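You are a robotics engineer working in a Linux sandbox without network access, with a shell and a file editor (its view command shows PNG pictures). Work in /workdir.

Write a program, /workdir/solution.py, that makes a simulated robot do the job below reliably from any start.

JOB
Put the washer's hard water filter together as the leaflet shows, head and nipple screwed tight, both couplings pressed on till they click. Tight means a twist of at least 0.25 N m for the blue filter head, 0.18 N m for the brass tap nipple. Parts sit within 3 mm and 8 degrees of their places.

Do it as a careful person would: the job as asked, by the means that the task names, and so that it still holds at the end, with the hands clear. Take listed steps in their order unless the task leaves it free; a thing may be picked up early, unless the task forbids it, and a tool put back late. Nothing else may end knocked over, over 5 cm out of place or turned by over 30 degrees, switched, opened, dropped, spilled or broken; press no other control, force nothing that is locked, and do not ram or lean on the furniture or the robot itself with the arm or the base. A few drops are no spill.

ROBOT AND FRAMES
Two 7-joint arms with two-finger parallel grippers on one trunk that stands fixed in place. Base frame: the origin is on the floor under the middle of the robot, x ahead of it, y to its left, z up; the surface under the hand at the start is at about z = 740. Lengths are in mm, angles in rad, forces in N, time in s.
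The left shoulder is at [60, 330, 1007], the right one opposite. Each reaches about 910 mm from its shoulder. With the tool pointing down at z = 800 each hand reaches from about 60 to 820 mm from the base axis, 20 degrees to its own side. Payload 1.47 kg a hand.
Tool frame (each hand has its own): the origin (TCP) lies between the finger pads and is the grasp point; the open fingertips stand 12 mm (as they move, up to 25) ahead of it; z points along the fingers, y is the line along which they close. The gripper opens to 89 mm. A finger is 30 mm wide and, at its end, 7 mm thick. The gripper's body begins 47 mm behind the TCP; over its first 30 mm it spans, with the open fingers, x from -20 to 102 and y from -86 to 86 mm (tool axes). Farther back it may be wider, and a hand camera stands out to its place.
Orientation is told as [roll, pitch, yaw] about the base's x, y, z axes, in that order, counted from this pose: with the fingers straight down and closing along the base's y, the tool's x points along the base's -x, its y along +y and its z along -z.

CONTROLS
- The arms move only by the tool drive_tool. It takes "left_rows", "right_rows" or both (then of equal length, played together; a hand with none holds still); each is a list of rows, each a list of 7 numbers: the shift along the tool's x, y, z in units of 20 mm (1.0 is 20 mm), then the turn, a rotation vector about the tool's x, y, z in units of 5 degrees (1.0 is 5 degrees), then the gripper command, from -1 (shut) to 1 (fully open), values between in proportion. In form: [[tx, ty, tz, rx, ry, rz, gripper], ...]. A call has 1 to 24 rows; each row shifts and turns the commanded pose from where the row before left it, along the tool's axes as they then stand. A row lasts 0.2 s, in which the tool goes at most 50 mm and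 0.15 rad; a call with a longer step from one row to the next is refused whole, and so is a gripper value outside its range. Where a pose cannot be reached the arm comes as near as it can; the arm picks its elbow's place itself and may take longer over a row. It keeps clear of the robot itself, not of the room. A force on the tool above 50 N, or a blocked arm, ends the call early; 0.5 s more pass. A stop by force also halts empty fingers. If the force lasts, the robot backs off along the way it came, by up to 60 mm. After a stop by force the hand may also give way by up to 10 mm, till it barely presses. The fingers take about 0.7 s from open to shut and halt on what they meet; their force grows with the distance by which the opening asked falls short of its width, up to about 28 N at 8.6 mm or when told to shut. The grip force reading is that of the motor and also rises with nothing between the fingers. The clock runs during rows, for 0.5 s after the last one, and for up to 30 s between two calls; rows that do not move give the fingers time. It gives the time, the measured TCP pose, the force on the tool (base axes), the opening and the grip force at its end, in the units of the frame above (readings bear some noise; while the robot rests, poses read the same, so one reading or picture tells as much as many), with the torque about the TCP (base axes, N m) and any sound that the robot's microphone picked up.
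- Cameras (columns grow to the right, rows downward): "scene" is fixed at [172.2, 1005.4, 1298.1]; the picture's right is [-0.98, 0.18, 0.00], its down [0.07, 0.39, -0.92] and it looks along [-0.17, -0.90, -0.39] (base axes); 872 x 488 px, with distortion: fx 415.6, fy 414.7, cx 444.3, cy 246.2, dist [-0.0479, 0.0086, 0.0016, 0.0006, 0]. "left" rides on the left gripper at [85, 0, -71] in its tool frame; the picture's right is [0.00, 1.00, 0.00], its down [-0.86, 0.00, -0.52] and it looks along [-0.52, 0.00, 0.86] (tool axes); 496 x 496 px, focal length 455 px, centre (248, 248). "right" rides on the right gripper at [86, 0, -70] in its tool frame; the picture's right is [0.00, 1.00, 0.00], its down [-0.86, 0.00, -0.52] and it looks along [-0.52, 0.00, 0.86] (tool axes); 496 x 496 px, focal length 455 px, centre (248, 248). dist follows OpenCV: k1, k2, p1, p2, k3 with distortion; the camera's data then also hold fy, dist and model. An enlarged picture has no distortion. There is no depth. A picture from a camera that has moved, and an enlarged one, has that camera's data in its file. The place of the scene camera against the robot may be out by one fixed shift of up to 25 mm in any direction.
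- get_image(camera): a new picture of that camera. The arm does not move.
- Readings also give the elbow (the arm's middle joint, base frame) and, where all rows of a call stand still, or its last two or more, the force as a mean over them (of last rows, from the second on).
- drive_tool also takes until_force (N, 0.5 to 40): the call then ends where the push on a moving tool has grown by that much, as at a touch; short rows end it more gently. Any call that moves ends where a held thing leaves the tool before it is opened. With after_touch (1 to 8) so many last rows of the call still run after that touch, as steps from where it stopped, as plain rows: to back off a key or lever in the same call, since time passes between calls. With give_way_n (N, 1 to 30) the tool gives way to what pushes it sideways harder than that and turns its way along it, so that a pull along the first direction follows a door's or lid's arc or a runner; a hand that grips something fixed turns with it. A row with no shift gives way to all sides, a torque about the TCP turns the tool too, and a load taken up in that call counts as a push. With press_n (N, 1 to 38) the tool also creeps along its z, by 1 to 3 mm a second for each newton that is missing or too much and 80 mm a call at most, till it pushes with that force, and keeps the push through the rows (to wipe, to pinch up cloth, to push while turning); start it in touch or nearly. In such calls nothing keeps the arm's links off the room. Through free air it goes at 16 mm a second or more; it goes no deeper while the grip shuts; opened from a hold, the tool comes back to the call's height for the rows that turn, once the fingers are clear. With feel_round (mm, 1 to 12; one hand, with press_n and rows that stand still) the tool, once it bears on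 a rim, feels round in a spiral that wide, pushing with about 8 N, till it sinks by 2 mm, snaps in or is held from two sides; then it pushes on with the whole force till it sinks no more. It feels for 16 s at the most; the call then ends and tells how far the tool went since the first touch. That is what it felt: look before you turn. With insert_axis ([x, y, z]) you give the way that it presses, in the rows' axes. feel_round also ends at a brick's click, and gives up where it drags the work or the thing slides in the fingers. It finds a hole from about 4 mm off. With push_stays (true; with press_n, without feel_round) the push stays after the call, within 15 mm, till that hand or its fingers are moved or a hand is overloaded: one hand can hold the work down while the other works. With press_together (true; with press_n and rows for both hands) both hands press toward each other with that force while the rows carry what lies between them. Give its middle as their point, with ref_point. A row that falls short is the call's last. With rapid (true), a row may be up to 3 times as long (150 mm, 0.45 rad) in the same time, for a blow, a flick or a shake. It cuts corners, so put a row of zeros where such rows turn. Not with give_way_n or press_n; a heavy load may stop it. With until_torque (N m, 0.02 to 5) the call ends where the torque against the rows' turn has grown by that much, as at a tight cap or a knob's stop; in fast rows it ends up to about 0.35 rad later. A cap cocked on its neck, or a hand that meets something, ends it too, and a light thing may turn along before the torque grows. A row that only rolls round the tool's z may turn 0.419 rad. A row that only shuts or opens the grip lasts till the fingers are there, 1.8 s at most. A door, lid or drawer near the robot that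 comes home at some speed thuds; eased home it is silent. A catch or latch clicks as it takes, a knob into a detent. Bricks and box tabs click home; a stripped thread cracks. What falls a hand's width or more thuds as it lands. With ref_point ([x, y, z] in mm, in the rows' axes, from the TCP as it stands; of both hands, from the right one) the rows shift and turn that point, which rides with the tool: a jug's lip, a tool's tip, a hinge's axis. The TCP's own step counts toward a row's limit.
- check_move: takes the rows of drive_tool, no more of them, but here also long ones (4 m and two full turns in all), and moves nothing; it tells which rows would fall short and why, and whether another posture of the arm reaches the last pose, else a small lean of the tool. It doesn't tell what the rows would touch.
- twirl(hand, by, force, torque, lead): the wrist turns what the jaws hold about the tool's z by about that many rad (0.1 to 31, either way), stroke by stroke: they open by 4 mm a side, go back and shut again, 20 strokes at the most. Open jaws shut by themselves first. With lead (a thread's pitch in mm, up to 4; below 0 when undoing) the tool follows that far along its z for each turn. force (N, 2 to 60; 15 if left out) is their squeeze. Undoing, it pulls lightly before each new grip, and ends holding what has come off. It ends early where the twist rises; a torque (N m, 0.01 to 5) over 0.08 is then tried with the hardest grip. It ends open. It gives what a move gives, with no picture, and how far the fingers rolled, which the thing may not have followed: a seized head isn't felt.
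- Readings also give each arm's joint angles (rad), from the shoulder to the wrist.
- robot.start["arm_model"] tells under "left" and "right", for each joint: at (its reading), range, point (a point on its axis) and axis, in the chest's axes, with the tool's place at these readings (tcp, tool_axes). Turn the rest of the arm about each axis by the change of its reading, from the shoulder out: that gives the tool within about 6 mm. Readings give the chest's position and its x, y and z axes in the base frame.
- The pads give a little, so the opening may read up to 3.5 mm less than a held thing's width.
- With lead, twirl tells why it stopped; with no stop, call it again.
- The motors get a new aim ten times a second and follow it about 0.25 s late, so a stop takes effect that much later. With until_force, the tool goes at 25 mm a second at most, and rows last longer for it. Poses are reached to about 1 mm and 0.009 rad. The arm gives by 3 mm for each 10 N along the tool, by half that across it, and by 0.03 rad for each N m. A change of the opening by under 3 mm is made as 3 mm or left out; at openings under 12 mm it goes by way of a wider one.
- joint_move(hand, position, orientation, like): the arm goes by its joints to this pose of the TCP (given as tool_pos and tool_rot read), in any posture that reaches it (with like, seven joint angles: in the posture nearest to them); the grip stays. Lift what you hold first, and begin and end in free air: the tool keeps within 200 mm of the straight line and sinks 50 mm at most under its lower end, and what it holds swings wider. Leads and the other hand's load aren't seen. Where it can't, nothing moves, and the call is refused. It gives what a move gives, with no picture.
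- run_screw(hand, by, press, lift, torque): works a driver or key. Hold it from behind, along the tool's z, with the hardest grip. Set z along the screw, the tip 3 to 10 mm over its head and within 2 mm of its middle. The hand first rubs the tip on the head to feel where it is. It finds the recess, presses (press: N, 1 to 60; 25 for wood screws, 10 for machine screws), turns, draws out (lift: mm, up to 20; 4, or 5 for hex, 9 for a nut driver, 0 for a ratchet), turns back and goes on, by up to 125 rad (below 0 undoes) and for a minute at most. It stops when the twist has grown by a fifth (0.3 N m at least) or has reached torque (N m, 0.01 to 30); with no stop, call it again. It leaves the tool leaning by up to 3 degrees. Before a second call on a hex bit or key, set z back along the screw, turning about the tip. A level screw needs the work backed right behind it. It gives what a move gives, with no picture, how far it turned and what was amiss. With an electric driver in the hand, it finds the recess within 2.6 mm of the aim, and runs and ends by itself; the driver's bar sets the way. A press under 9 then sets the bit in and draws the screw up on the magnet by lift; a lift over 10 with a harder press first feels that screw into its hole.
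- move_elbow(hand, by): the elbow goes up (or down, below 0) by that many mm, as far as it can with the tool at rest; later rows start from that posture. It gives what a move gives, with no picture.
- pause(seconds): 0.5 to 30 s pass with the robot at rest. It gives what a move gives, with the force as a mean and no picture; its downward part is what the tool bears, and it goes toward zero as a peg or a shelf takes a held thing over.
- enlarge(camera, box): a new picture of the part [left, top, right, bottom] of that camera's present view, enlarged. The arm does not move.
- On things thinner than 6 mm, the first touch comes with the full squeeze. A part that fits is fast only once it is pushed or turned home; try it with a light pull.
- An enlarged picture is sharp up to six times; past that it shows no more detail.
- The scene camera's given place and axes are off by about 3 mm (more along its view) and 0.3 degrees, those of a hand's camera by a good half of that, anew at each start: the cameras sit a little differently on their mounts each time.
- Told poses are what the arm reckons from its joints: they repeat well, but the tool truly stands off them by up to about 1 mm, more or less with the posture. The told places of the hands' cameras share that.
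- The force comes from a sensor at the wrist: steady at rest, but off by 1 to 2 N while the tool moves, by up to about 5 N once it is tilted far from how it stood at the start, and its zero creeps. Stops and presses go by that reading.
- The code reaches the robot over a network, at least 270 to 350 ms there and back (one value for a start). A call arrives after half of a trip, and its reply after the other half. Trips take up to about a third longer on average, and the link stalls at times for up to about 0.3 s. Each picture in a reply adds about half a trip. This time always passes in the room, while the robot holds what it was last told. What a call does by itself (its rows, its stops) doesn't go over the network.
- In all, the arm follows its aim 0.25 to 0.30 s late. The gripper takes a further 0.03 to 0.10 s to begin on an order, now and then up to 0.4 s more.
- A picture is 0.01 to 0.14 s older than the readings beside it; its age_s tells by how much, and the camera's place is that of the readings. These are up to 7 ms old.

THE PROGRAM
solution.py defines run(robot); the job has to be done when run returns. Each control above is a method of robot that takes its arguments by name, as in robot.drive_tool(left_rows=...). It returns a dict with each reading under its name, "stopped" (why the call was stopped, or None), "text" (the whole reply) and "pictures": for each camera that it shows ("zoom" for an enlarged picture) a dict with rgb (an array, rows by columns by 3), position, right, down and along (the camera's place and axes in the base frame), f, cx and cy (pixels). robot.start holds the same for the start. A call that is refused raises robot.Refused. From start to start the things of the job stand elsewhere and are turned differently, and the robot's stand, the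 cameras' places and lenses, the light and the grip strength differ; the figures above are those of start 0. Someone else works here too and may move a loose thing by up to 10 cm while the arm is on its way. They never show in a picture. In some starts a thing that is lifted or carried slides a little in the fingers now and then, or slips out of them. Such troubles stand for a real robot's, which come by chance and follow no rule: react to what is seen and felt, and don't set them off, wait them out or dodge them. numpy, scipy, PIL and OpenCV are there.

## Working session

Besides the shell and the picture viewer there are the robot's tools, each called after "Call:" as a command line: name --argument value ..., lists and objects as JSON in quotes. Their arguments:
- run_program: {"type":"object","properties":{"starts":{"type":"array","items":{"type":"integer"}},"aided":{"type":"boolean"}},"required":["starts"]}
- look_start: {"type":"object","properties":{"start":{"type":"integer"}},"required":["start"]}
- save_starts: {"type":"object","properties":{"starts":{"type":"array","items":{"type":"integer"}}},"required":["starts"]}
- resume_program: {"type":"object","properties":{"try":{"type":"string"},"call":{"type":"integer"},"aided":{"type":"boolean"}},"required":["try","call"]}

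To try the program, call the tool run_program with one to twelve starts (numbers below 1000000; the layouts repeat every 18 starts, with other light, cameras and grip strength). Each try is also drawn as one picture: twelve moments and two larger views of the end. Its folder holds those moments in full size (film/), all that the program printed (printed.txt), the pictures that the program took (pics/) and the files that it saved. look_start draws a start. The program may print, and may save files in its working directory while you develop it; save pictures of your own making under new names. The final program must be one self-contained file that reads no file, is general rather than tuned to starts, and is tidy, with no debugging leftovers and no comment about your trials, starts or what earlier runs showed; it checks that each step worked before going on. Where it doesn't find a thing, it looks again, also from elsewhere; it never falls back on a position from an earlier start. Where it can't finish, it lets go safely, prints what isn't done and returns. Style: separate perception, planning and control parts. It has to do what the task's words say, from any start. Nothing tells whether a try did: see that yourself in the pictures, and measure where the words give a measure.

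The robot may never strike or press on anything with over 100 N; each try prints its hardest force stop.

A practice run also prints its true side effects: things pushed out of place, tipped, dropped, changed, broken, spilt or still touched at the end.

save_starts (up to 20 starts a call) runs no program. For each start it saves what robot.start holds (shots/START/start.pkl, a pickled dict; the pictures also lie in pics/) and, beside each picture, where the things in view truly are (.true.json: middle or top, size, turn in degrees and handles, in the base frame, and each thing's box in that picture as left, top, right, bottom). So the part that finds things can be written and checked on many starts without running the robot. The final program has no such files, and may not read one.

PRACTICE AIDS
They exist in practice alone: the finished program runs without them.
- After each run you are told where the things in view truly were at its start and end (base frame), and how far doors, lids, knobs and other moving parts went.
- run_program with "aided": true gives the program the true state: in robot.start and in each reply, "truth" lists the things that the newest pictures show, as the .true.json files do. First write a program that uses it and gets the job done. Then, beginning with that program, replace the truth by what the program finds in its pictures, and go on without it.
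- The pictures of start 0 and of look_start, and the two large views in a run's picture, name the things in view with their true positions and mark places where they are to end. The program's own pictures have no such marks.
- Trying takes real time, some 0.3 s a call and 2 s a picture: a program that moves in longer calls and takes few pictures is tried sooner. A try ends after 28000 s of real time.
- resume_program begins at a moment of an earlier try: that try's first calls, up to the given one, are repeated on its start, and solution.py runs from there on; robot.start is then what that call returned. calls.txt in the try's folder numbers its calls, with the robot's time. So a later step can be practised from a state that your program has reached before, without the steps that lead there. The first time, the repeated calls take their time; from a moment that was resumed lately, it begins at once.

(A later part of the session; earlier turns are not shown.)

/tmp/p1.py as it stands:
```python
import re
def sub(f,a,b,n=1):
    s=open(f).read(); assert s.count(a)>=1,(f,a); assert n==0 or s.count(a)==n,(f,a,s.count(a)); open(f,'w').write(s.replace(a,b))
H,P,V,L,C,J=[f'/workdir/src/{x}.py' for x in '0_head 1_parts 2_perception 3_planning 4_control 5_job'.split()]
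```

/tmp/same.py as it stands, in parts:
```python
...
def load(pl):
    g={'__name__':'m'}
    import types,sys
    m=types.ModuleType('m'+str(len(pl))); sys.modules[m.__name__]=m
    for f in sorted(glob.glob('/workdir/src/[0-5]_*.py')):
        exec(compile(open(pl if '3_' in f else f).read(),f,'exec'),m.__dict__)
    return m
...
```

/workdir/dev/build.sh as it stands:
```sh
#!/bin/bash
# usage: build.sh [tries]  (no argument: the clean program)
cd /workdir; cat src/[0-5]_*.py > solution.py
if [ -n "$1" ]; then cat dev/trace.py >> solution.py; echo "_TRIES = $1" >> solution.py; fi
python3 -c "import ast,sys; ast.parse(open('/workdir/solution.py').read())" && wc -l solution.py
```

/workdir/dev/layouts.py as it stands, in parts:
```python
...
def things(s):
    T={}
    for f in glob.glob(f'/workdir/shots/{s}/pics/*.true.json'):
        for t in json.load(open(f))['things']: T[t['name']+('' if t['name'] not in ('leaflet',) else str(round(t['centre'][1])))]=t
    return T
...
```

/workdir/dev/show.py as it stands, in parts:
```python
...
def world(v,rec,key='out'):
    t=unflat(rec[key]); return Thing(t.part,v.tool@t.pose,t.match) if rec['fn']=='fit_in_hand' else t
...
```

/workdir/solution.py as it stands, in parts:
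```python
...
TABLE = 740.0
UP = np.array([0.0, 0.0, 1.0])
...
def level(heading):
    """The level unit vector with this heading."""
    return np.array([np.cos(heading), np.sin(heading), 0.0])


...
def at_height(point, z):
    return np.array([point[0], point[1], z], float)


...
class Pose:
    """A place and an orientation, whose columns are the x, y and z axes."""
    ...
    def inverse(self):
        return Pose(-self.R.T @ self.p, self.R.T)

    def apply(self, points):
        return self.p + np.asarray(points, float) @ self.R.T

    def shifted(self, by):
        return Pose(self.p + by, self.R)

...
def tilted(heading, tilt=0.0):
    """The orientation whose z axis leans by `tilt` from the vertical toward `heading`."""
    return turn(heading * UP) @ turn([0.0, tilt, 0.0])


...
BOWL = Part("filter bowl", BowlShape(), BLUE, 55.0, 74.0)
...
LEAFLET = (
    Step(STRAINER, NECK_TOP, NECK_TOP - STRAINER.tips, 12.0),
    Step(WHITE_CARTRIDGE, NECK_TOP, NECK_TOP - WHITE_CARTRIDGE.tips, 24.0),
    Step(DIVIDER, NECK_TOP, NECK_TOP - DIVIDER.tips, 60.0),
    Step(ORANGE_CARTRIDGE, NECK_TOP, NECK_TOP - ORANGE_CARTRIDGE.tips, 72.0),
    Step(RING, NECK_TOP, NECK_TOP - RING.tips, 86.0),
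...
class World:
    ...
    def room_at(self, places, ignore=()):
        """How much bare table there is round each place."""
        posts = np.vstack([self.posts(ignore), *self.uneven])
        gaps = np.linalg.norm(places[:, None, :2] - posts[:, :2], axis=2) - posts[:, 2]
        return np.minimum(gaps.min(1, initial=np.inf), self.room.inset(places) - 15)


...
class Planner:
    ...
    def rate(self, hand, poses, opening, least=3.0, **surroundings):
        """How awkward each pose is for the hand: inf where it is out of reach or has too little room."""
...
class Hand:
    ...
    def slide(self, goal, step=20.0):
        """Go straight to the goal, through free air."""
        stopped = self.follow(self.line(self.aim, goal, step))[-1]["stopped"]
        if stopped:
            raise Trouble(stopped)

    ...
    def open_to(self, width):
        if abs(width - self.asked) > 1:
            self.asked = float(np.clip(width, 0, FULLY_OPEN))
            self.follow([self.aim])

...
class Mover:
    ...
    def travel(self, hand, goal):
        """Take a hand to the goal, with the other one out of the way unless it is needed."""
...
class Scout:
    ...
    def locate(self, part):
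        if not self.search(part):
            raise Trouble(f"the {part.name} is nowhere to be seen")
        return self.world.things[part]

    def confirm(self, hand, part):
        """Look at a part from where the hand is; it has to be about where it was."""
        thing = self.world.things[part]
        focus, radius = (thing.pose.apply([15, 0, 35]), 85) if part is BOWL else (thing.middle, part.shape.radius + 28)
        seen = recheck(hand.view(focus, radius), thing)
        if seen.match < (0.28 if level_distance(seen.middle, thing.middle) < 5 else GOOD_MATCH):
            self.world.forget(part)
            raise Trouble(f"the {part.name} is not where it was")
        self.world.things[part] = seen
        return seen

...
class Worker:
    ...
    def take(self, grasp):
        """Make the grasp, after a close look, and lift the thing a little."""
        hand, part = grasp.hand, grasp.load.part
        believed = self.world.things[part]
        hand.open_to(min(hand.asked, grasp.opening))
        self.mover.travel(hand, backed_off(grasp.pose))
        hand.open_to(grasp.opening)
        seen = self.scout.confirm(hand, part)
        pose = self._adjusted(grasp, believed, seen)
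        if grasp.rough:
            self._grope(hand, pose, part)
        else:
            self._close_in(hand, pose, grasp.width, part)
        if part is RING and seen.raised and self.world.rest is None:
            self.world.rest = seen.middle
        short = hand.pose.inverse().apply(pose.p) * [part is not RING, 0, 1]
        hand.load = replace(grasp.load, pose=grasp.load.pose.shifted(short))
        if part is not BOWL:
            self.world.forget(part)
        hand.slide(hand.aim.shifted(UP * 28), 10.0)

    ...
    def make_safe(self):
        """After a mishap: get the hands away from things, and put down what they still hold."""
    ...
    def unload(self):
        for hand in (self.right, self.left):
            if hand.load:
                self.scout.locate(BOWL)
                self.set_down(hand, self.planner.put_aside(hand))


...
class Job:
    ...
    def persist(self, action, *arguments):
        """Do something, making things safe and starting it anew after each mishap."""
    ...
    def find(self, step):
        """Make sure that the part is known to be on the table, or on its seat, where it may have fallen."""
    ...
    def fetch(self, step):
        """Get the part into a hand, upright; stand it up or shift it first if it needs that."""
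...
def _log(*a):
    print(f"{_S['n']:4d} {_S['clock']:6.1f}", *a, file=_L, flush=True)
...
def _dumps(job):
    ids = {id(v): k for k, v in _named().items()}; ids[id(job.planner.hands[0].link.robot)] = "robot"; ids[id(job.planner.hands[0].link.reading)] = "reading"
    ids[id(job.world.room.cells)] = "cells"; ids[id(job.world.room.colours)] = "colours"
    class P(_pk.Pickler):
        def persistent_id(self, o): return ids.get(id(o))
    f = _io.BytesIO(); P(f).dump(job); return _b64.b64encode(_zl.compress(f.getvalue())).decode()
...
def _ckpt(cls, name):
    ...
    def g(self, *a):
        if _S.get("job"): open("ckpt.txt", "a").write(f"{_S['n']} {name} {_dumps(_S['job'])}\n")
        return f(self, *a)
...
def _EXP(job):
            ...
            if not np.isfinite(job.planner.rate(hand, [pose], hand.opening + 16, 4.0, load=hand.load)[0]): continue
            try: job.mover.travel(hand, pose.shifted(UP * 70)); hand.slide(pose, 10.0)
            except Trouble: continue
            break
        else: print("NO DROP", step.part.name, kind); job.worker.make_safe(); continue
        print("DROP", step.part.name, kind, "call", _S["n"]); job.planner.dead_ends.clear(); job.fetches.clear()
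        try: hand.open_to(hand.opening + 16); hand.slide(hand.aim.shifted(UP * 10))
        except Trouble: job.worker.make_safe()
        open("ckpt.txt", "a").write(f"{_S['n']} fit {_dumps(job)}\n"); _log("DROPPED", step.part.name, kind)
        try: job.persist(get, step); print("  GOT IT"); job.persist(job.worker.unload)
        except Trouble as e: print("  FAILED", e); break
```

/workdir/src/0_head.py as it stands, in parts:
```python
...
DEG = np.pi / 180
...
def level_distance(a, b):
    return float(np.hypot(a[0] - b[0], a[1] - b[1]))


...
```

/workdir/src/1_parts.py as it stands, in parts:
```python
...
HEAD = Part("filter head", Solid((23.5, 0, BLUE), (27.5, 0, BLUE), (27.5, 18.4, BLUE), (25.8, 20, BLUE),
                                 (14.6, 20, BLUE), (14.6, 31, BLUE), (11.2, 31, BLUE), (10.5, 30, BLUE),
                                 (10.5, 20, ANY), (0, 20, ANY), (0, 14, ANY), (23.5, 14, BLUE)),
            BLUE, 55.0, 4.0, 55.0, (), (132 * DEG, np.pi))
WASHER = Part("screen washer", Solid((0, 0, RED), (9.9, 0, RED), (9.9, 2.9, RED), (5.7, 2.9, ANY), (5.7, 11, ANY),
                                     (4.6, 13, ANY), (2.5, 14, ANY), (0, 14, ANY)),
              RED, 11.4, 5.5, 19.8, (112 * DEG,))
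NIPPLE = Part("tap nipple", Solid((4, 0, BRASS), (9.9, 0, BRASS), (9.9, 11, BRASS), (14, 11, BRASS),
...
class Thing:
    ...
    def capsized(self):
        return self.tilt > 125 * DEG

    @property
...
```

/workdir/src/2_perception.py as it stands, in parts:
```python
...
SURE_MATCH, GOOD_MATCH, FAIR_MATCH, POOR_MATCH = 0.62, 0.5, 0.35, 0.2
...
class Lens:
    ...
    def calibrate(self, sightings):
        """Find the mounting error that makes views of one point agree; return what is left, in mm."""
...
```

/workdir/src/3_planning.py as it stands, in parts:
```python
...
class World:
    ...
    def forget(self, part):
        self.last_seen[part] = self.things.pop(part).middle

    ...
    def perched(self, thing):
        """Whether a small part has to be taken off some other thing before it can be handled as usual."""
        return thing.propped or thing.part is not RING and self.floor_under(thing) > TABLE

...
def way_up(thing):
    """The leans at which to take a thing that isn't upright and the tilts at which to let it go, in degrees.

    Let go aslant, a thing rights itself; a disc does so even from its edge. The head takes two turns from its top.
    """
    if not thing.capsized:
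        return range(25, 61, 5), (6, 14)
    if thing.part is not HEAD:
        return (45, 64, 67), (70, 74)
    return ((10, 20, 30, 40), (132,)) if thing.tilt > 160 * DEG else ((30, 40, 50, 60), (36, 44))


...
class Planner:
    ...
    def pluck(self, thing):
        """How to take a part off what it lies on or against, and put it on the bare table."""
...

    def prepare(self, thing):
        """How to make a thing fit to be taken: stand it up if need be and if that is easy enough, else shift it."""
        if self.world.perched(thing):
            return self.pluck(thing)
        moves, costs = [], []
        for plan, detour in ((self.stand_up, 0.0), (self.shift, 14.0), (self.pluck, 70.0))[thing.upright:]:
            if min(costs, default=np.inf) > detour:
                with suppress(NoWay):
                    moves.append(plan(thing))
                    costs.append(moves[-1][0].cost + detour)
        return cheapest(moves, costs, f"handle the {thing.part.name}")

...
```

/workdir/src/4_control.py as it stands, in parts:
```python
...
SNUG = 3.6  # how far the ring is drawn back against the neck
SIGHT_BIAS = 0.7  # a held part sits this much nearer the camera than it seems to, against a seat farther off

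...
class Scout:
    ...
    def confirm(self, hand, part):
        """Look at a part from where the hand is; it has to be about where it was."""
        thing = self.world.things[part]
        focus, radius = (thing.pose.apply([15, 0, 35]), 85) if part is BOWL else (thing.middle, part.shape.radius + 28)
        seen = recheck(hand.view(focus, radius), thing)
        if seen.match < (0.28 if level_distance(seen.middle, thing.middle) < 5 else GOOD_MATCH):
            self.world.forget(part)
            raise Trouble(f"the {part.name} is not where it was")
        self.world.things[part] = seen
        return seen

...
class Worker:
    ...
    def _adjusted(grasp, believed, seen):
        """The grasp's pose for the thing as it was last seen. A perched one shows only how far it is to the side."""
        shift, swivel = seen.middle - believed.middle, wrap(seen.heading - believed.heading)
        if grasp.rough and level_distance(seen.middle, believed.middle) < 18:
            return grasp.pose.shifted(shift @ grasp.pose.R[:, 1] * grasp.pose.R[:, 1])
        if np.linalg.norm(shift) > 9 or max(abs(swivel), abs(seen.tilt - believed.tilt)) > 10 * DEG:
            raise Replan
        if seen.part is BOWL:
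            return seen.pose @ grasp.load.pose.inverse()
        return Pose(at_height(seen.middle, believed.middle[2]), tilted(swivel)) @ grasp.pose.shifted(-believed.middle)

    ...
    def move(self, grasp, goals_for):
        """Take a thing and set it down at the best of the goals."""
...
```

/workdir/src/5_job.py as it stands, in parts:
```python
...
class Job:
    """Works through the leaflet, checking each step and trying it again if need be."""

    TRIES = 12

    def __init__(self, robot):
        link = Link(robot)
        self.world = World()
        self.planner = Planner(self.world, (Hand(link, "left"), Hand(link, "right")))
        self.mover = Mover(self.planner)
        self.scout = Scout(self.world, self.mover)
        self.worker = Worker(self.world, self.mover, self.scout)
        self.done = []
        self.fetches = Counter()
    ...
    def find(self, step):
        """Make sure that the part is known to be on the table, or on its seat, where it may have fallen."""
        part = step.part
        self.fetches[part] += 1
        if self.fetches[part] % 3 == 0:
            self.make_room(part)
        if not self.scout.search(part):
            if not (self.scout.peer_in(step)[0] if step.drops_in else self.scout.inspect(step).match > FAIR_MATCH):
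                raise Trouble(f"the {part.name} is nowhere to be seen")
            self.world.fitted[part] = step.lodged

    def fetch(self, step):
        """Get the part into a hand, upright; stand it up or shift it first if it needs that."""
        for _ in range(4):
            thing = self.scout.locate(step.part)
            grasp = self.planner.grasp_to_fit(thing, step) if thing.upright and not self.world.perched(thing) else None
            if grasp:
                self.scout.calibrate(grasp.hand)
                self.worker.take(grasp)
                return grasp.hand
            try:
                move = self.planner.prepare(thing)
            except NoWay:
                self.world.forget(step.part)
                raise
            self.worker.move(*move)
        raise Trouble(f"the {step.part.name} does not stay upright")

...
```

```bash
cd /workdir; sed -n 105,200p runs/060_start5/log.txt | cut -c1-210
```

```text
  99  237.4     R rows1 g0 [547.9, 78.7, 809.9] h17 l1 F [0.3, 0.1, 0.4] T [-0.01, 0.03, 0.0] o 0.0 
 100  240.5     R rows6 g0 f15 [546.8, 79.2, 865.5] h17 l1 F [0.5, 0.1, 0.4] T [0.0, 0.07, 0.0] o 0.0 
 100  240.5 DROPPED screen washer base
 101  241.8     R joint [526.2, 62.1, 924.4] h17 l1 dq0.00 F [-0.3, -0.4, 0.1] T [0.07, -0.06, -0.01] o 0.0 
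 102  245.1     R joint [279.9, -364.9, 1079.7] h80 l0 dq0.03 F [0.3, 0.0, 0.4] T [0.01, 0.03, 0.0] o 0.0 
 103  248.3     L joint [481.2, 80.6, 1030.9] h180 l11 dq0.04 F [-0.6, -0.7, 0.0] T [0.11, -0.1, -0.01] o 88.8 
 105  248.3   identify p39 screen washer m0.71 at [576.   89.5 747.6] tilt 115.2 h-142 moved [0.1 0.  0. ] err [-2.  -0.5  0.6] true tilt 116
 105  248.3 TAKE left screen washer cost 10.9
 106  255.2     L rows1 g38 [481.4, 78.6, 1030.4] h180 l11 F [-0.3, -0.6, -0.3] T [0.1, -0.05, -0.01] o 37.9 
 107  260.1     L joint [612.6, 117.3, 835.5] h38 l30 dq0.01 F [-1.1, -1.0, -0.4] T [0.12, -0.14, 0.01] o 37.9 
 108  260.1   recheck p40 screen washer m0.92 at [580.6  92.3 747.6] tilt 116.1 h-143 moved [ 4.6  2.8 -0.1] err [2.6 2.3 0.6] true tilt 116
 109  262.1     L rows1 g38 [610.9, 114.8, 822.5] h37 l30 F [-1.1, -1.0, -0.2] T [0.14, -0.15, 0.0] o 37.9 
 110  266.0     L rows10 g38 f5 [587.0, 97.7, 771.6] h37 l30 F [-0.7, -0.8, -0.2] T [0.11, -0.1, -0.01] o 37.9 
 111  267.4     L rows1 g9 [587.1, 97.6, 770.7] h37 l30 F [-0.8, -0.8, -0.2] T [0.12, -0.11, -0.01] o 18.8 
 112  268.9     L rows3 g9 [586.5, 97.1, 799.1] h37 l30 F [-1.3, -0.8, -0.8] T [0.1, -0.14, 0.01] o 18.8 
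 113  268.9   fit_in_hand p41 screen washer m0.65 at [579.4  92.6 776.8] tilt 115.1 h-143 moved [0.  0.  1.3] err [ 2.4  2.6 -0.2] true tilt 116
 113  268.9 SET_DOWN left screen washer@[540.  180.  747.2] t115 h120 
 114  270.8     L joint [586.4, 97.1, 834.5] h37 l30 dq0.02 F [-0.6, -1.0, -0.6] T [0.12, -0.07, -0.03] o 18.8 
 115  273.2     L joint [544.4, 172.7, 797.3] h-60 l30 dq0.02 F [-0.5, -1.1, -0.4] T [0.18, -0.07, -0.07] o 18.8 
 116  276.3     L rows13 g9 f3.5 [544.0, 172.6, 769.7] h-60 l30 F [-0.3, -0.9, -0.3] T [0.17, -0.04, -0.05] o 18.8 stopped in row 10 
 117  277.8     L rows1 g37 [544.0, 172.6, 769.7] h-60 l30 F [-0.4, -1.0, -0.5] T [0.17, -0.05, -0.06] o 36.4 
 118  280.1     L rows7 g37 [562.4, 139.7, 834.2] h-60 l30 F [-0.4, -1.1, -0.5] T [0.19, -0.04, -0.07] o 36.4 
 118  280.1 TAKE left screen washer cost 9.2
 119  284.4     L joint [491.4, 264.4, 834.6] h-60 l60 dq0.04 F [-0.4, -0.6, 1.0] T [0.14, 0.0, 0.1] o 36.4 
 120  285.6     L joint [490.6, 265.1, 804.8] h-60 l60 dq0.04 F [-0.3, -0.3, 1.3] T [0.16, 0.03, 0.07] o 36.4 
 121  285.6   recheck p42 screen washer m0.76 at [535.7 184.7 747.2] tilt 116.0 h113 moved [-4.3  4.7 -0. ] err [-2.3  0.7  0.2] true tilt 116
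 122  287.4     L rows1 g37 [502.8, 263.3, 798.2] h-67 l60 F [-0.4, -0.4, 0.7] T [0.11, -0.02, 0.09] o 36.4 
 123  291.3     L rows10 g37 f5 [522.9, 215.2, 767.9] h-67 l60 F [-0.6, -0.5, 1.0] T [0.14, -0.02, 0.11] o 36.4 
 124  292.8     L rows1 g9 [522.5, 214.5, 767.7] h-67 l60 F [-0.4, -0.6, 0.8] T [0.13, -0.01, 0.1] o 8.8 
 124  292.8 TROUBLE Trouble the fingers missed the screen washer
 124  292.8 MAKE_SAFE
 125  294.0     L rows1 g21 [522.5, 214.5, 767.6] h-67 l60 F [-0.5, -0.5, 0.9] T [0.13, -0.02, 0.1] o 20.9 
 126  297.1     L rows6 g21 f15 [503.1, 258.9, 795.2] h-67 l60 F [-0.4, -0.8, 0.9] T [0.16, -0.01, 0.1] o 20.9 
 126  297.1 TAKE left screen washer cost 10.9
 127  302.8     L joint [505.5, 254.6, 828.3] h113 l40 dq0.04 F [-0.7, -0.5, 0.6] T [0.11, -0.07, 0.09] o 20.9 
 128  304.1     L rows1 g38 [505.4, 254.7, 828.1] h113 l40 F [-0.6, -0.5, 0.6] T [0.12, -0.07, 0.08] o 37.9 
 129  304.1   recheck p43 screen washer m0.79 at [534.7 190.1 747.1] tilt 116.9 h110 moved [-1.   5.4 -0.1] err [-3.3  6.1  0.1] true tilt 116
 130  305.9     L rows1 g38 [512.3, 253.3, 816.4] h110 l40 F [-0.6, -0.6, 0.6] T [0.13, -0.07, 0.09] o 37.9 
 131  309.8     L rows10 g38 f5 [525.2, 216.4, 770.9] h110 l40 F [-0.8, -0.5, 0.5] T [0.1, -0.1, 0.1] o 37.9 
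 132  311.1     L rows1 g9 [525.2, 216.6, 771.0] h110 l40 F [-0.9, -0.6, 0.5] T [0.12, -0.1, 0.1] o 7.6 
 132  311.1 TROUBLE Trouble the fingers missed the screen washer
 132  311.1 MAKE_SAFE
 133  312.4     L rows1 g20 [525.2, 216.6, 771.0] h110 l40 F [-0.8, -0.6, 0.5] T [0.11, -0.09, 0.1] o 19.6 
 134  315.5     L rows6 g20 f15 [512.8, 250.1, 813.0] h110 l40 F [-0.7, -0.6, 0.7] T [0.13, -0.09, 0.09] o 19.6 
 134  315.5 MAKE_ROOM screen washer
 134  315.5 TAKE left screen washer cost 4.9
 135  319.4     L joint [538.3, 179.7, 843.0] h110 l10 dq0.02 F [-0.3, -1.0, 0.0] T [0.15, -0.06, -0.03] o 19.6 
 136  320.7     L rows1 g38 [538.8, 179.1, 842.7] h110 l10 F [-0.5, -0.8, -0.1] T [0.13, -0.08, -0.02] o 37.7 
 137  320.7   recheck p44 screen washer m0.78 at [536.6 184.6 747.1] tilt 115.5 h114 moved [ 1.9 -5.5 -0. ] err [-1.4  0.6  0.1] true tilt 116
 138  322.5     L rows1 g38 [540.4, 176.1, 827.9] h114 l10 F [0.0, -1.0, -0.1] T [0.16, -0.01, -0.01] o 37.7 
 139  326.4     L rows10 g38 f5 [536.0, 186.1, 768.7] h114 l10 F [-0.2, -0.9, 0.3] T [0.14, -0.05, -0.02] o 37.7 
 140  327.7     L rows1 g9 [536.2, 186.0, 768.9] h114 l10 F [-0.2, -0.9, 0.3] T [0.14, -0.05, -0.02] o 18.8 
 141  329.2     L rows3 g9 [535.7, 186.1, 797.7] h114 l10 F [-0.3, -0.8, -0.1] T [0.13, -0.05, -0.02] o 18.8 
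 142  329.2   fit_in_hand p45 screen washer m0.47 at [536.1 184.2 775.4] tilt 116.9 h114 moved [ 0.4 -1.   0. ] err [-0.9  0.2 -0.6] true tilt 116
 142  329.2 SET_DOWN left screen washer@[540. 180. 747.] t117 h-150 
 143  336.4     L joint [537.8, 179.0, 796.8] h-150 l10 dq0.01 F [-0.5, -1.2, 0.1] T [0.19, -0.08, -0.02] o 18.8 
 144  339.6     L rows13 g9 f3.5 [537.7, 178.5, 768.8] h-150 l10 F [-0.2, -1.2, 0.3] T [0.19, -0.06, -0.02] o 18.8 stopped in row 10 
 145  341.3     L rows1 g37 [537.7, 178.5, 768.8] h-150 l10 F [-0.4, -1.2, 0.2] T [0.19, -0.07, -0.02] o 36.4 
 146  343.6     L rows7 g37 [549.0, 185.8, 841.8] h-150 l10 F [-0.4, -1.2, 0.1] T [0.19, -0.08, -0.02] o 36.4 
 146  343.6 TAKE left screen washer cost 9.6
 147  350.7     L joint [454.5, 130.6, 924.9] h30 l60 dq0.10 F [0.4, -0.3, 0.7] T [-0.04, 0.08, 0.07] o 36.4 
 148  352.2     L joint [455.0, 129.8, 804.9] h30 l60 dq0.01 F [0.4, -0.6, 0.8] T [-0.03, 0.09, 0.11] o 36.4 
 149  352.2   recheck p46 screen washer m0.76 at [538.7 179.  746.9] tilt 116.5 h-150 moved [-1.3 -1.  -0. ] err [-1.3 -1.  -0.1] true tilt 116
 150  354.0     L rows1 g37 [464.6, 135.7, 797.8] h30 l60 F [0.3, -0.5, 0.8] T [-0.03, 0.07, 0.08] o 36.4 
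 151  357.9     L rows10 g37 f5 [509.4, 161.7, 767.6] h30 l60 F [0.3, -0.5, 0.4] T [-0.01, 0.04, 0.09] o 36.4 
 152  359.4     L rows1 g9 [509.3, 161.7, 767.6] h30 l60 F [0.2, -0.4, 0.3] T [0.0, 0.02, 0.08] o 8.4 
 152  359.4 TROUBLE Trouble the fingers missed the screen washer
 152  359.4 MAKE_SAFE
 153  360.6     L rows1 g20 [509.3, 161.7, 767.6] h30 l60 F [0.2, -0.4, 0.3] T [0.0, 0.01, 0.07] o 20.4 
 154  363.8     L rows6 g20 f15 [468.6, 138.3, 795.5] h30 l60 F [0.3, -0.4, 0.6] T [-0.02, 0.05, 0.06] o 20.4 
 154  363.8 TAKE left screen washer cost 11.8
 155  365.3     L joint [468.3, 138.3, 834.5] h30 l60 dq0.01 F [0.6, -0.4, 0.3] T [-0.01, 0.05, 0.09] o 20.4 
 156  370.3     L joint [471.7, 140.4, 827.8] h-150 l40 dq0.02 F [0.1, -0.5, 0.5] T [0.02, 0.03, 0.05] o 20.4 
 157  371.6     L rows1 g38 [472.3, 140.9, 827.9] h-150 l40 F [0.2, -0.8, 0.5] T [0.06, 0.04, 0.09] o 37.7 
 158  371.6   recheck p47 screen washer m0.75 at [534.9 177.4 746.8] tilt 118.2 h-150 moved [-3.7 -1.6 -0.1] err [-5.1 -2.6 -0.2] true tilt 116
 159  373.4     L rows1 g38 [476.8, 143.8, 816.4] h-150 l40 F [0.1, -0.5, 0.3] T [0.03, 0.01, 0.05] o 37.7 
 160  377.3     L rows10 g38 f5 [510.1, 163.6, 770.9] h-150 l40 F [-0.1, -0.3, 0.8] T [-0.01, 0.03, 0.03] o 37.7 
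 161  378.6     L rows1 g9 [510.0, 163.5, 770.8] h-150 l40 F [0.0, -0.4, 0.8] T [0.0, 0.04, 0.04] o 9.2 
 161  378.6 TROUBLE Trouble the fingers missed the screen washer
 161  378.6 MAKE_SAFE
 162  379.9     L rows1 g21 [510.0, 163.5, 770.8] h-150 l40 F [-0.1, -0.3, 0.7] T [0.0, 0.03, 0.04] o 21.1 
 163  383.0     L rows6 g21 f15 [479.3, 146.0, 812.9] h-150 l40 F [0.0, -0.5, 0.5] T [0.04, 0.03, 0.06] o 21.1 
 163  383.0 TAKE right screen washer cost 15.3
 164  387.0     L joint [259.9, 530.3, 1080.1] h-50 l0 dq0.05 F [-0.8, -0.7, 0.1] T [0.13, -0.13, 0.01] o 21.1 
 165  389.7     R joint [429.9, -199.9, 1059.9] h30 l0 dq0.01 F [0.5, -0.2, 0.6] T [0.03, 0.06, 0.0] o 0.0 
 166  394.2     R joint [448.4, 128.4, 804.7] h30 l60 dq0.06 F [-0.4, -0.7, 0.7] T [-0.01, 0.05, 0.06] o 0.0 
 167  395.6     R rows1 g38 [448.5, 128.3, 804.8] h30 l60 F [-0.5, -0.4, 0.7] T [-0.02, 0.03, 0.02] o 37.9 
 168  395.6   recheck p48 screen washer m0.75 at [537.3 178.  747.6] tilt 114.1 h-153 moved [2.3 0.5 0.8] err [-2.7 -2.   0.6] true tilt 116
 169  397.5     R rows1 g38 [459.8, 138.4, 797.2] h27 l60 F [0.0, 0.0, 0.6] T [-0.05, 0.06, 0.0] o 37.9 
 170  401.4     R rows10 g38 f5 [506.7, 162.1, 766.6] h27 l60 F [-0.1, -0.3, 0.7] T [-0.04, 0.07, 0.03] o 37.9 
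 171  402.7     R rows1 g9 [506.7, 162.3, 767.0] h27 l60 F [-0.2, -0.2, 0.9] T [-0.05, 0.09, 0.02] o 8.0 
 171  402.7 TROUBLE Trouble the fingers missed the screen washer
 171  402.7 MAKE_SAFE
 172  404.0     R rows1 g20 [506.7, 162.3, 766.9] h27 l60 F [-0.1, -0.1, 0.8] T [-0.05, 0.08, 0.01] o 20.0 
 173  407.1     R rows6 g20 f15 [464.1, 140.2, 795.4] h27 l60 F [-0.1, -0.3, 0.6] T [-0.02, 0.06, 0.03] o 20.0 
 173  407.1 END 0 cpu 83
```

```bash
cd /workdir; grep -h "TAKE .* screen washer" -A9 runs/05[39]_start*/log.txt runs/042_start*/log.txt | grep -E "recheck.*tilt (1[01][0-9]|9[0-9])" | cut -c1-170 | head -30; echo; grep -l "screen washer.*tilt 11" runs/*/log.txt | tr '\n' ' '
```

```text
runs/060_start11/log.txt runs/060_start3/log.txt runs/060_start5/log.txt runs/060_start6/log.txt runs/060_start9/log.txt grep: runs/042_start*/log.txt: No such file or directory
```

```bash
cd /workdir; for s in 16 13; do echo == $s; awk '/DROPPED/{n=NR} {a[NR]=$0} END{for(i=n;i<=NR;i++)print a[i]}' runs/060_start$s/log.txt | grep -v " joint " | cut -c1-190 | head -48; done
```

```text
== 16
 115  239.9 DROPPED orange cartridge rest
 116  241.5     R rows1 g89 [280.0, -365.1, 1079.8] h80 l0 F [-0.1, 0.3, 0.1] T [-0.03, -0.01, 0.0] o 88.8 
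 120  247.3   identify p41 orange cartridge m0.68 at [483.1  35.1 753. ] tilt 0.0 h0 moved [ 6.   4.5 -5.5] err [  5.1   1.1 -13. ] true tilt 0
 120  247.3 TAKE right orange cartridge cost 1.0
 121  254.8     R rows1 g55 [411.6, 33.5, 1030.9] h180 l11 F [-0.1, 0.4, -0.1] T [-0.06, 0.0, 0.01] o 54.8 
 123  257.4   recheck p42 orange cartridge m0.46 at [478.9  29.2 753. ] tilt 0.0 h-0 moved [-4.2 -5.9  0. ] err [  0.9  -4.8 -13. ] true tilt 0
 123  257.4 TROUBLE Trouble the orange cartridge is not where it was
 123  257.4 MAKE_SAFE
 124  259.9     R rows1 g67 [482.9, 35.3, 854.0] h105 l0 F [-0.4, 0.2, 0.3] T [-0.02, -0.06, 0.01] o 66.8 
 125  263.0     R rows6 g67 f15 [483.0, 35.0, 909.0] h105 l0 F [-0.5, -0.1, -0.1] T [0.01, -0.07, 0.0] o 66.8 
 126  264.2     R rows1 g89 [483.2, 35.1, 909.1] h105 l0 F [-0.3, -0.1, 0.2] T [0.02, -0.04, 0.0] o 88.8 
 129  266.8   identify p44 orange cartridge m0.42 at [483.  35. 753.] tilt 0.0 h-0 moved [-0.2 -0.2  0. ] err [  5.   1. -13.] true tilt 0
 130  272.6     L rows1 g89 [260.4, 530.1, 1079.6] h-50 l0 F [0.0, 0.0, 0.1] T [0.01, 0.0, -0.01] o 88.8 
 134  278.3   identify p46 orange cartridge m0.61 at [483.3  34.6 753. ] tilt 0.0 h0 moved [-0.3  0.2  0. ] err [  5.3   0.6 -13. ] true tilt 0
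 139  288.8   identify p48 orange cartridge m0.59 at [484.6  39.2 753. ] tilt 0.0 h-0 moved [-0.5 -0.7  0. ] err [  6.6   5.2 -13. ] true tilt 0
 144  299.9 TAKE right orange cartridge cost 1.0
 145  304.4     R rows1 g55 [513.5, -260.5, 1171.5] h165 l7 F [-0.1, 0.2, -0.4] T [-0.03, -0.01, 0.01] o 54.8 
 147  307.4   recheck p51 orange cartridge m0.45 at [479.6  29.2 753. ] tilt 0.0 h0 moved [-3.7 -5.4  0. ] err [  1.6  -4.8 -13. ] true tilt 0
 147  307.4 TROUBLE Trouble the orange cartridge is not where it was
 147  307.4 MAKE_SAFE
 148  309.6     R rows1 g67 [483.0, 35.4, 853.7] h105 l0 F [0.0, 0.5, -0.1] T [-0.07, 0.01, 0.01] o 66.8 
 149  312.7     R rows6 g67 f15 [483.3, 35.2, 908.8] h105 l0 F [-0.4, 0.4, -0.6] T [-0.06, -0.05, 0.0] o 66.8 
 149  312.7 MAKE_ROOM orange cartridge
 150  314.2     R rows1 g89 [483.3, 35.1, 908.5] h105 l0 F [-0.3, 0.4, -0.6] T [-0.06, -0.04, 0.0] o 88.8 
 153  316.7   identify p53 orange cartridge m0.68 at [482.8  34.9 753. ] tilt 0.0 h-0 moved [-0.1 -0.1  0. ] err [  4.8   0.9 -13. ] true tilt 0
 153  316.7 TAKE right orange cartridge cost 1.0
 154  322.5     R rows1 g55 [416.4, 34.7, 1030.6] h-180 l11 F [-0.3, 0.4, -0.2] T [-0.05, -0.03, 0.02] o 54.8 
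 156  325.0   recheck p54 orange cartridge m0.46 at [478.4  28.6 753. ] tilt 0.0 h-0 moved [-4.3 -6.3  0. ] err [  0.4  -5.4 -13. ] true tilt 0
 156  325.0 TROUBLE Trouble the orange cartridge is not where it was
 156  325.0 MAKE_SAFE
 157  327.3     R rows1 g67 [482.3, 35.3, 853.4] h105 l0 F [0.0, 0.3, 0.4] T [-0.04, 0.0, 0.01] o 66.8 
 158  330.5     R rows6 g67 f15 [482.4, 35.3, 909.4] h105 l0 F [-0.4, 0.4, -0.2] T [-0.06, -0.05, 0.0] o 66.8 
 159  331.8     R rows1 g89 [482.4, 35.2, 909.4] h105 l0 F [-0.5, 0.2, -0.2] T [-0.03, -0.07, 0.0] o 88.8 
 162  334.3   identify p56 orange cartridge m0.67 at [482.7  35.  753. ] tilt 0.0 h-0 moved [-0.  -0.1  0. ] err [  4.7   1.  -13. ] true tilt 0
 162  334.3 TAKE right orange cartridge cost 1.0
 163  340.7     R rows1 g55 [416.2, 35.7, 1031.0] h-180 l11 F [-0.1, 0.3, -0.2] T [-0.04, 0.0, 0.0] o 54.8 
 165  343.2   recheck p57 orange cartridge m0.46 at [478.2  28.8 753. ] tilt 0.0 h-0 moved [-4.5 -6.2  0. ] err [  0.2  -5.2 -13. ] true tilt 0
 165  343.2 TROUBLE Trouble the orange cartridge is not where it was
 165  343.2 MAKE_SAFE
 166  345.5     R rows1 g67 [482.6, 35.4, 854.2] h105 l0 F [0.1, 0.6, 0.1] T [-0.08, 0.03, 0.0] o 66.8 
 167  348.5     R rows6 g67 f15 [482.9, 35.6, 908.6] h105 l0 F [-0.2, 0.6, 0.3] T [-0.09, -0.02, 0.0] o 66.8 
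 168  349.8     R rows1 g89 [483.0, 35.4, 908.7] h105 l0 F [-0.3, 0.5, 0.1] T [-0.08, -0.04, 0.01] o 88.8 
 171  352.3   identify p59 orange cartridge m0.46 at [483.   34.8 753. ] tilt 0.0 h-0 moved [-0. -0.  0.] err [  5.    0.8 -13. ] true tilt 0
 175  363.1   identify p61 orange cartridge m0.47 at [483.4  34.6 753. ] tilt 0.0 h0 moved [-0.2  0.2  0. ] err [  5.4   0.6 -13. ] true tilt 0
 180  374.8   identify p63 orange cartridge m0.70 at [485.  39. 753.] tilt 0.0 h0 moved [-0.1 -0.6 -0. ] err [  7.   5. -13.] true tilt 0
 180  374.8 TAKE right orange cartridge cost 0.9
 181  380.8     R rows1 g55 [328.3, -117.7, 1171.3] h175 l7 F [-0.2, 0.3, 0.2] T [-0.04, -0.02, 0.01] o 54.8 
 183  383.0   recheck p64 orange cartridge m0.44 at [481.2  27.6 753. ] tilt 0.0 h0 moved [ -3.8 -11.4   0. ] err [  3.2  -6.4 -13. ] true tilt 0
== 13
 111  234.8 DROPPED steel strainer base
 112  236.4     L rows1 g89 [442.9, 175.8, 866.8] h-78 l15 F [-0.3, 0.3, 0.1] T [-0.03, -0.03, 0.02] o 88.8 
 115  239.3   identify p38 white cartridge m0.54 at [431.1 116.1 758.5] tilt 90.2 h74 moved [-15.8 -22.2  12.5] err [-92.9  26.1   0.5] true tilt 0
 116  239.3   identify p39 steel strainer m0.39 at [364.2 126.3 757. ] tilt 107.9 h166 moved [1.8 8.5 0.7] err [-82.8 -12.7  10. ] true tilt 171
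 122  260.6   identify p42 white cartridge m0.84 at [525.   90.8 758. ] tilt 0.0 h-0 moved [-14.6 -13.5   1.8] err [ 1.   0.8 -0. ] true tilt 0
 123  260.6   identify p43 steel strainer m0.41 at [451.1 144.4 746. ] tilt 0.0 h0 moved [ 0.1 -0.4 -0. ] err [ 4.1  5.4 -1. ] true tilt 171
 131  285.4   identify p47 steel strainer m0.74 at [447.1 138.4 746. ] tilt 180.0 h0 moved [ 0.2 -0.1 -0. ] err [ 0.1 -0.6 -1. ] true tilt 171
 131  285.4 TAKE left steel strainer cost 17.4
 132  294.0     L rows1 g56 [433.5, 232.2, 960.2] h76 l6 F [0.0, 0.7, -0.3] T [-0.1, 0.0, 0.01] o 55.9 
 134  296.4   recheck p48 steel strainer m0.65 at [445.8 138.7 746. ] tilt 180.0 h-0 moved [-1.3  0.3 -0. ] err [-1.2 -0.3 -1. ] true tilt 171
 135  298.0     L rows1 g56 [477.2, 147.2, 827.0] h15 l15 F [-0.1, 0.6, 0.6] T [-0.07, -0.03, 0.03] o 55.9 
 136  303.9     L rows21 g56 f3.5 [462.6, 143.1, 771.7] h15 l15 F [-0.2, 0.6, 1.0] T [-0.02, 0.02, 0.03] o 55.9 stopped in row 21 
 137  305.0     L rows1 g56 [463.8, 143.5, 776.0] h15 l15 F [-0.1, 0.5, 0.1] T [-0.05, 0.0, 0.02] o 55.9 
 138  306.4     L rows1 g5 [463.8, 143.4, 775.8] h15 l15 F [0.0, 0.4, 0.2] T [-0.05, 0.0, 0.03] o 4.1 
 138  306.4 TROUBLE Trouble the fingers missed the steel strainer
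 138  306.4 MAKE_SAFE
 139  307.7     L rows1 g16 [463.7, 143.4, 775.8] h15 l15 F [0.1, 0.3, 0.1] T [-0.03, 0.02, 0.02] o 16.1 
 140  310.8     L rows6 g16 f15 [477.3, 147.9, 828.7] h15 l15 F [0.0, 0.3, 0.4] T [-0.03, -0.01, 0.02] o 16.1 
 140  310.8 TAKE right steel strainer cost 19.2
 141  313.0     R rows1 g56 [280.3, -364.6, 1079.9] h80 l0 F [-0.5, 0.4, 0.4] T [-0.09, -0.06, -0.01] o 55.7 
 144  320.3   recheck p49 steel strainer m0.62 at [445.9 131.7 746. ] tilt 180.0 h0 moved [ 0.1 -7.  -0. ] err [ 0.9 -0.3 -1. ] true tilt 171
 145  323.6     R rows1 g56 [477.1, 132.2, 825.5] h180 l15 F [-0.6, 1.1, 1.4] T [-0.18, -0.15, 0.05] o 55.7 
 146  329.3     R rows21 g56 f3.5 [461.9, 132.1, 769.5] h180 l15 F [0.1, 0.3, 2.8] T [-0.11, -0.14, 0.02] o 55.7 
 147  330.7     R rows1 g5 [463.5, 132.7, 775.4] h180 l15 F [0.6, 0.8, 11.5] T [-0.35, -0.04, 0.05] o 15.1 
 148  332.7     R rows3 g5 [461.8, 132.1, 796.1] h-180 l15 F [-0.6, 0.9, 1.3] T [-0.14, -0.13, 0.03] o 3.1 
 148  332.7 TROUBLE Trouble the steel strainer has slipped
 148  332.7 MAKE_SAFE
 149  339.4     R rows1 g0 [461.3, 131.9, 797.3] h-180 l15 F [-0.2, 0.7, 1.3] T [-0.11, -0.08, 0.02] o 2.9 
 150  342.4     R rows6 g0 f15 [475.5, 131.7, 850.5] h-180 l15 F [-0.7, 0.7, 1.3] T [-0.12, -0.15, 0.0] o 2.9 
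 150  342.4 MAKE_ROOM steel strainer
 151  344.2     L rows1 g89 [259.8, 529.9, 1079.8] h-50 l0 F [0.1, 0.4, -0.6] T [-0.05, 0.01, 0.0] o 88.8 
 155  349.5   identify p51 white cartridge m0.39 at [396.9 108.8 758.5] tilt 89.4 h44 moved [19.6 -5.6  0.3] err [-127.1   18.8    0.5] true tilt 0
 158  357.0   identify p53 steel strainer m0.37 at [357.6 114.5 755.7] tilt 105.6 h169 moved [ 2.1  4.4 -0.4] err [  70.6  468.5 -289.3] true tilt 90
 159  357.0   identify p54 sealing ring m0.78 at [550.5 -28.1 755.5] tilt 0.0 h-0 moved [23.   2.9  9.5] err [-1.5 -0.1  0.5] true tilt 0
 160  367.7     R rows1 g89 [279.7, -365.0, 1080.3] h80 l0 F [-0.1, 0.1, 0.5] T [-0.04, 0.01, -0.01] o 88.8 heard: thud, thud
 164  373.1   identify p56 white cartridge m0.83 at [524.9  91.  758. ] tilt 0.0 h-0 moved [-14.2 -13.4   0.8] err [ 0.9  1.  -0. ] true tilt 0
 172  394.8   identify p60 white cartridge m0.53 at [523.4  90.3 758. ] tilt 0.0 h-0 moved [ 0.9 -4.4 12. ] err [-0.6  0.3 -0. ] true tilt 0
 173  394.8   identify p61 steel strainer m0.39 at [376.  115.  763.8] tilt 90.7 h-24 moved [-3.  -7.3  6.2] err [-206.   629.   745.8] true tilt 180
 177  414.8   identify p63 grey coupling m0.72 at [ 581.5 -357.4  752. ] tilt 101.2 h-177 moved [-7.   5.1 -5.4] err [ 1.5  1.6 -0. ] true tilt 100
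 180  423.5   identify p65 white cartridge m0.78 at [525.4  93.3 758. ] tilt 0.0 h0 moved [-18.  -29.1  12. ] err [1.4 3.3 0. ] true tilt 0
 181  423.5   identify p66 sealing ring m0.74 at [552.7 -26.3 755.5] tilt 0.0 h0 moved [24.7 -0.7 -1.2] err [0.7 1.7 0.5] true tilt 0
 182  423.5   identify p67 orange cartridge m0.89 at [ 349.5 -227.9  753. ] tilt 0.0 h0 moved [22.9  8.2 -3.3] err [ 0.5  1.1 -0. ] true tilt 0
 186  445.9   identify p69 white cartridge m0.81 at [522.4  91.  758. ] tilt 0.0 h0 moved [-17.8  16.2  12. ] err [-1.6  1.  -0. ] true tilt 0
 187  445.9   identify p70 sealing ring m0.79 at [549.7 -26.3 755.5] tilt 0.0 h-0 moved [ 14.4 -11.   -3.2] err [-2.3  1.7  0.5] true tilt 0
 191  465.5   identify p72 grey coupling m0.68 at [ 580.3 -357.6  752. ] tilt 101.1 h-177 moved [-12.7   3.9  -0.9] err [ 0.3  1.4 -0. ] true tilt 100
 192  465.5   identify p73 yellow coupling m0.83 at [ 686.1 -409.2  752. ] tilt 101.3 h25 moved [-10.7  -4.4  -4.4] err [1.1 0.8 0. ] true tilt 102
 195  477.7   identify p75 steel strainer m0.40 at [ 594.  -350.2  754.4] tilt 95.0 h93 moved [ 1.1 -0.6 -3.4] err [ 12.  163.8 736.4] true tilt 180
 196  477.7   identify p76 steel strainer m0.42 at [771.1 122.1 758.1] tilt 65.9 h136 moved [12.  13.2 -3.1] err [189.1 636.1 740.1] true tilt 180
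```

```bash
cd /workdir; grep -n "sealing ring" runs/060_start16/log.txt | cut -c1-200 | head; python3 dev/show.py 060_start16 41 42 44 -s 400 -c 3
```

```text
7:   7    7.0   identify p5 sealing ring m0.78 at [479.9  36.1 755.5] tilt 0.0 h-0 moved [ 0.5 -0.3 -0. ] err [-0.1  3.1  0.5] true tilt 0
42:  41   93.9 TAKE right sealing ring cost 1.6
45:  44   98.2   recheck p23 sealing ring m0.79 at [479.4  34.  755.5] tilt 0.0 h-0 moved [-0.5 -2.1 -0. ] err [-0.6  1.   0.5] true tilt 0
50:  49  107.1   fit_in_hand p24 sealing ring m0.50 at [479.1  34.2 783. ] tilt 0.1 h0 moved [0. 0. 0.] err [-0.9  0.2 -0. ] true tilt 0
51:  49  107.1 SET_DOWN right sealing ring@[ 560.  -240.   742.5] t0 h-30 
```

View /tmp/a.png

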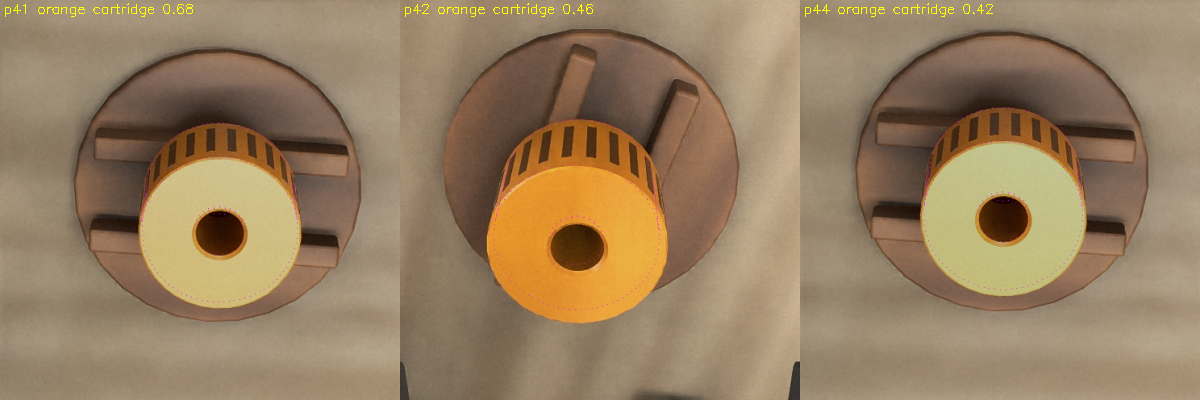

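```bash
cd /workdir; cp -r src bak/src_060; python3 - <<'E'
exec(open('/tmp/p1.py').read())
sub(P,'''        return self.tilt > 125 * DEG
''','''        """Whether it has gone over so far that it has to be taken by its widest rim."""
        return self.tilt > (100 if self.part is WASHER else 125) * DEG
''')
sub(P,"RED, 11.4, 5.5, 19.8, (112 * DEG,))","RED, 11.4, 5.5, 19.8, (115 * DEG,))")
sub(L,'''    if thing.part is not HEAD:
        return (45, 64, 67), (70, 74)
''','''    if thing.part is WASHER:
        return (35, 45, 55, 60), (42, 48)
    if thing.part is not HEAD:
        return (45, 64, 67), (70, 74)
''')
sub(L,'''    def prepare(self, thing):
        """How to make a thing fit to be taken: stand it up if need be and if that is easy enough, else shift it."""
        if self.world.perched(thing):
            return self.pluck(thing)
        moves, costs = [], []
        for plan, detour in ((self.stand_up, 0.0), (self.shift, 14.0), (self.pluck, 70.0))[thing.upright:]:
''','''    def prepare(self, thing, any_way=False):
        """How to make a thing fit to be taken: stand it up if need be and if that is easy enough, else shift it."""
        if self.world.perched(thing):
            return self.pluck(thing)
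        plans = [(self.stand_up, 0.0)] * (not thing.upright) + [(self.shift, 14.0)] + [(self.pluck, 70.0)] * any_way
        moves, costs = [], []
        for plan, detour in plans:
''')
sub(J,'''                move = self.planner.prepare(thing)
            except NoWay:
                self.world.forget(step.part)
                raise
            self.worker.move(*move)
''','''                grasp, goals_for = self.planner.prepare(thing, any_way=self.fetches[step.part] >= self.PATIENCE)
            except NoWay:
                self.world.forget(step.part)
                raise
            if step.part is WASHER:
                self.scout.calibrate(grasp.hand)
            self.worker.move(grasp, goals_for)
''')
sub(J,"    TRIES = 12\n","    TRIES = 12\n    PATIENCE = 3  # tries at fetching a part before the bowl is taken out of its way\n")
sub(J,"if self.fetches[part] % 3 == 0:","if self.fetches[part] % self.PATIENCE == 0:")
sub(C,'''        if seen.match < (0.28 if level_distance(seen.middle, thing.middle) < 5 else GOOD_MATCH):
''','''        stayed = level_distance(seen.middle, thing.middle) < (PARALLAX if self.world.perched(thing) else 5)
        if seen.match < (0.28 if stayed else GOOD_MATCH):
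''')
sub(C,"if grasp.rough and level_distance(seen.middle, believed.middle) < 18:","if grasp.rough and level_distance(seen.middle, believed.middle) < PARALLAX:")
sub(C,"SIGHT_BIAS = 0.7","PARALLAX = 18.0  # how far a perched part may seem to move from one view to the next\nSIGHT_BIAS = 0.7")
E
grep -n "def perched" -A4 src/3_planning.py; awk 'length>120{print FILENAME": "FNR}' src/*.py
```

```text
203:    def perched(self, thing):
204-        """Whether a small part has to be taken off some other thing before it can be handled as usual."""
205-        return thing.propped or thing.part is not RING and self.floor_under(thing) > TABLE
206-
207-    def room_at(self, places, ignore=()):
```

```bash
cd /workdir; python3 - <<'E'
exec(open('/tmp/p1.py').read())
sub(C,'''        stayed = level_distance(seen.middle, thing.middle) < (PARALLAX if self.world.perched(thing) else 5)
        if seen.match < (0.28 if stayed else GOOD_MATCH):
''','''        if seen.match < (0.28 if level_distance(seen.middle, thing.middle) < leeway else GOOD_MATCH):
''')
sub(C,"def confirm(self, hand, part):","def confirm(self, hand, part, leeway=STEADY):")
sub(C,"        seen = self.scout.confirm(hand, part)\n        pose = self._adjusted","        seen = self.scout.confirm(hand, part, PARALLAX if grasp.rough else STEADY)\n        pose = self._adjusted")
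sub(C,"PARALLAX = 18.0  # how far a perched part may seem to move from one view to the next","STEADY, PARALLAX = 5.0, 18.0  # how far a part on the table, or a perched one, may seem to move between views")
E
cat > /tmp/exp_lie.py <<'E'

def _EXP(job):
    W = job.world
    job.persist(job.scout.survey); job.persist(job.station_bowl)
    rng = np.random.default_rng(int(abs(W.things[BOWL].pose.p).sum() * 1000))
    def get(step):
        job.worker.unload(); job.scout.locate(BOWL); job.find(step); return job.fetch(step)
    step = LEAFLET[6]
    hand = job.persist(get, step)
    for k in range(3):
        for _ in range(400):
            if k < 2: p = np.array([rng.uniform(330, 660), rng.uniform(-400, 180), TABLE + rng.uniform(22, 40)])
            else: p = at_height(W.things[BOWL].pose.apply([20, 0, 0]) + level(rng.uniform(0, 7)) * rng.uniform(50, 90), TABLE + rng.uniform(22, 40))
            if W.room_at(p[None])[0] < 14: continue
            pose = Pose(p, tilted(rng.uniform(0, 7), rng.uniform(1.15, 1.4)) @ tilted(rng.uniform(0, 7))) @ hand.load.pose.inverse()
            if not np.isfinite(job.planner.rate(hand, [pose], hand.opening + 16, 4.0, load=hand.load)[0]): continue
            try: job.mover.travel(hand, pose.shifted(UP * 70)); hand.slide(pose, 10.0)
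            except Trouble:
                if not hand.load or hand.slack: break
                continue
            break
        else: print("NO DROP", step.part.name); continue
        print("DROP", step.part.name, "call", _S["n"]); job.planner.dead_ends.clear(); job.fetches.clear()
        try: hand.open_to(hand.opening + 16); hand.slide(hand.aim.shifted(UP * 10))
        except Trouble: job.worker.make_safe()
        open("ckpt.txt", "a").write(f"{_S['n']} fit {_dumps(job)}\n"); _log("DROPPED", step.part.name)
        try: hand = job.persist(get, step); print("  GOT IT")
        except Trouble as e: print("  FAILED", e); break
    job.persist(job.worker.unload)
E
dev/build.sh 6; cat /tmp/exp_lie.py >> solution.py
```

```text
2634 solution.py
```

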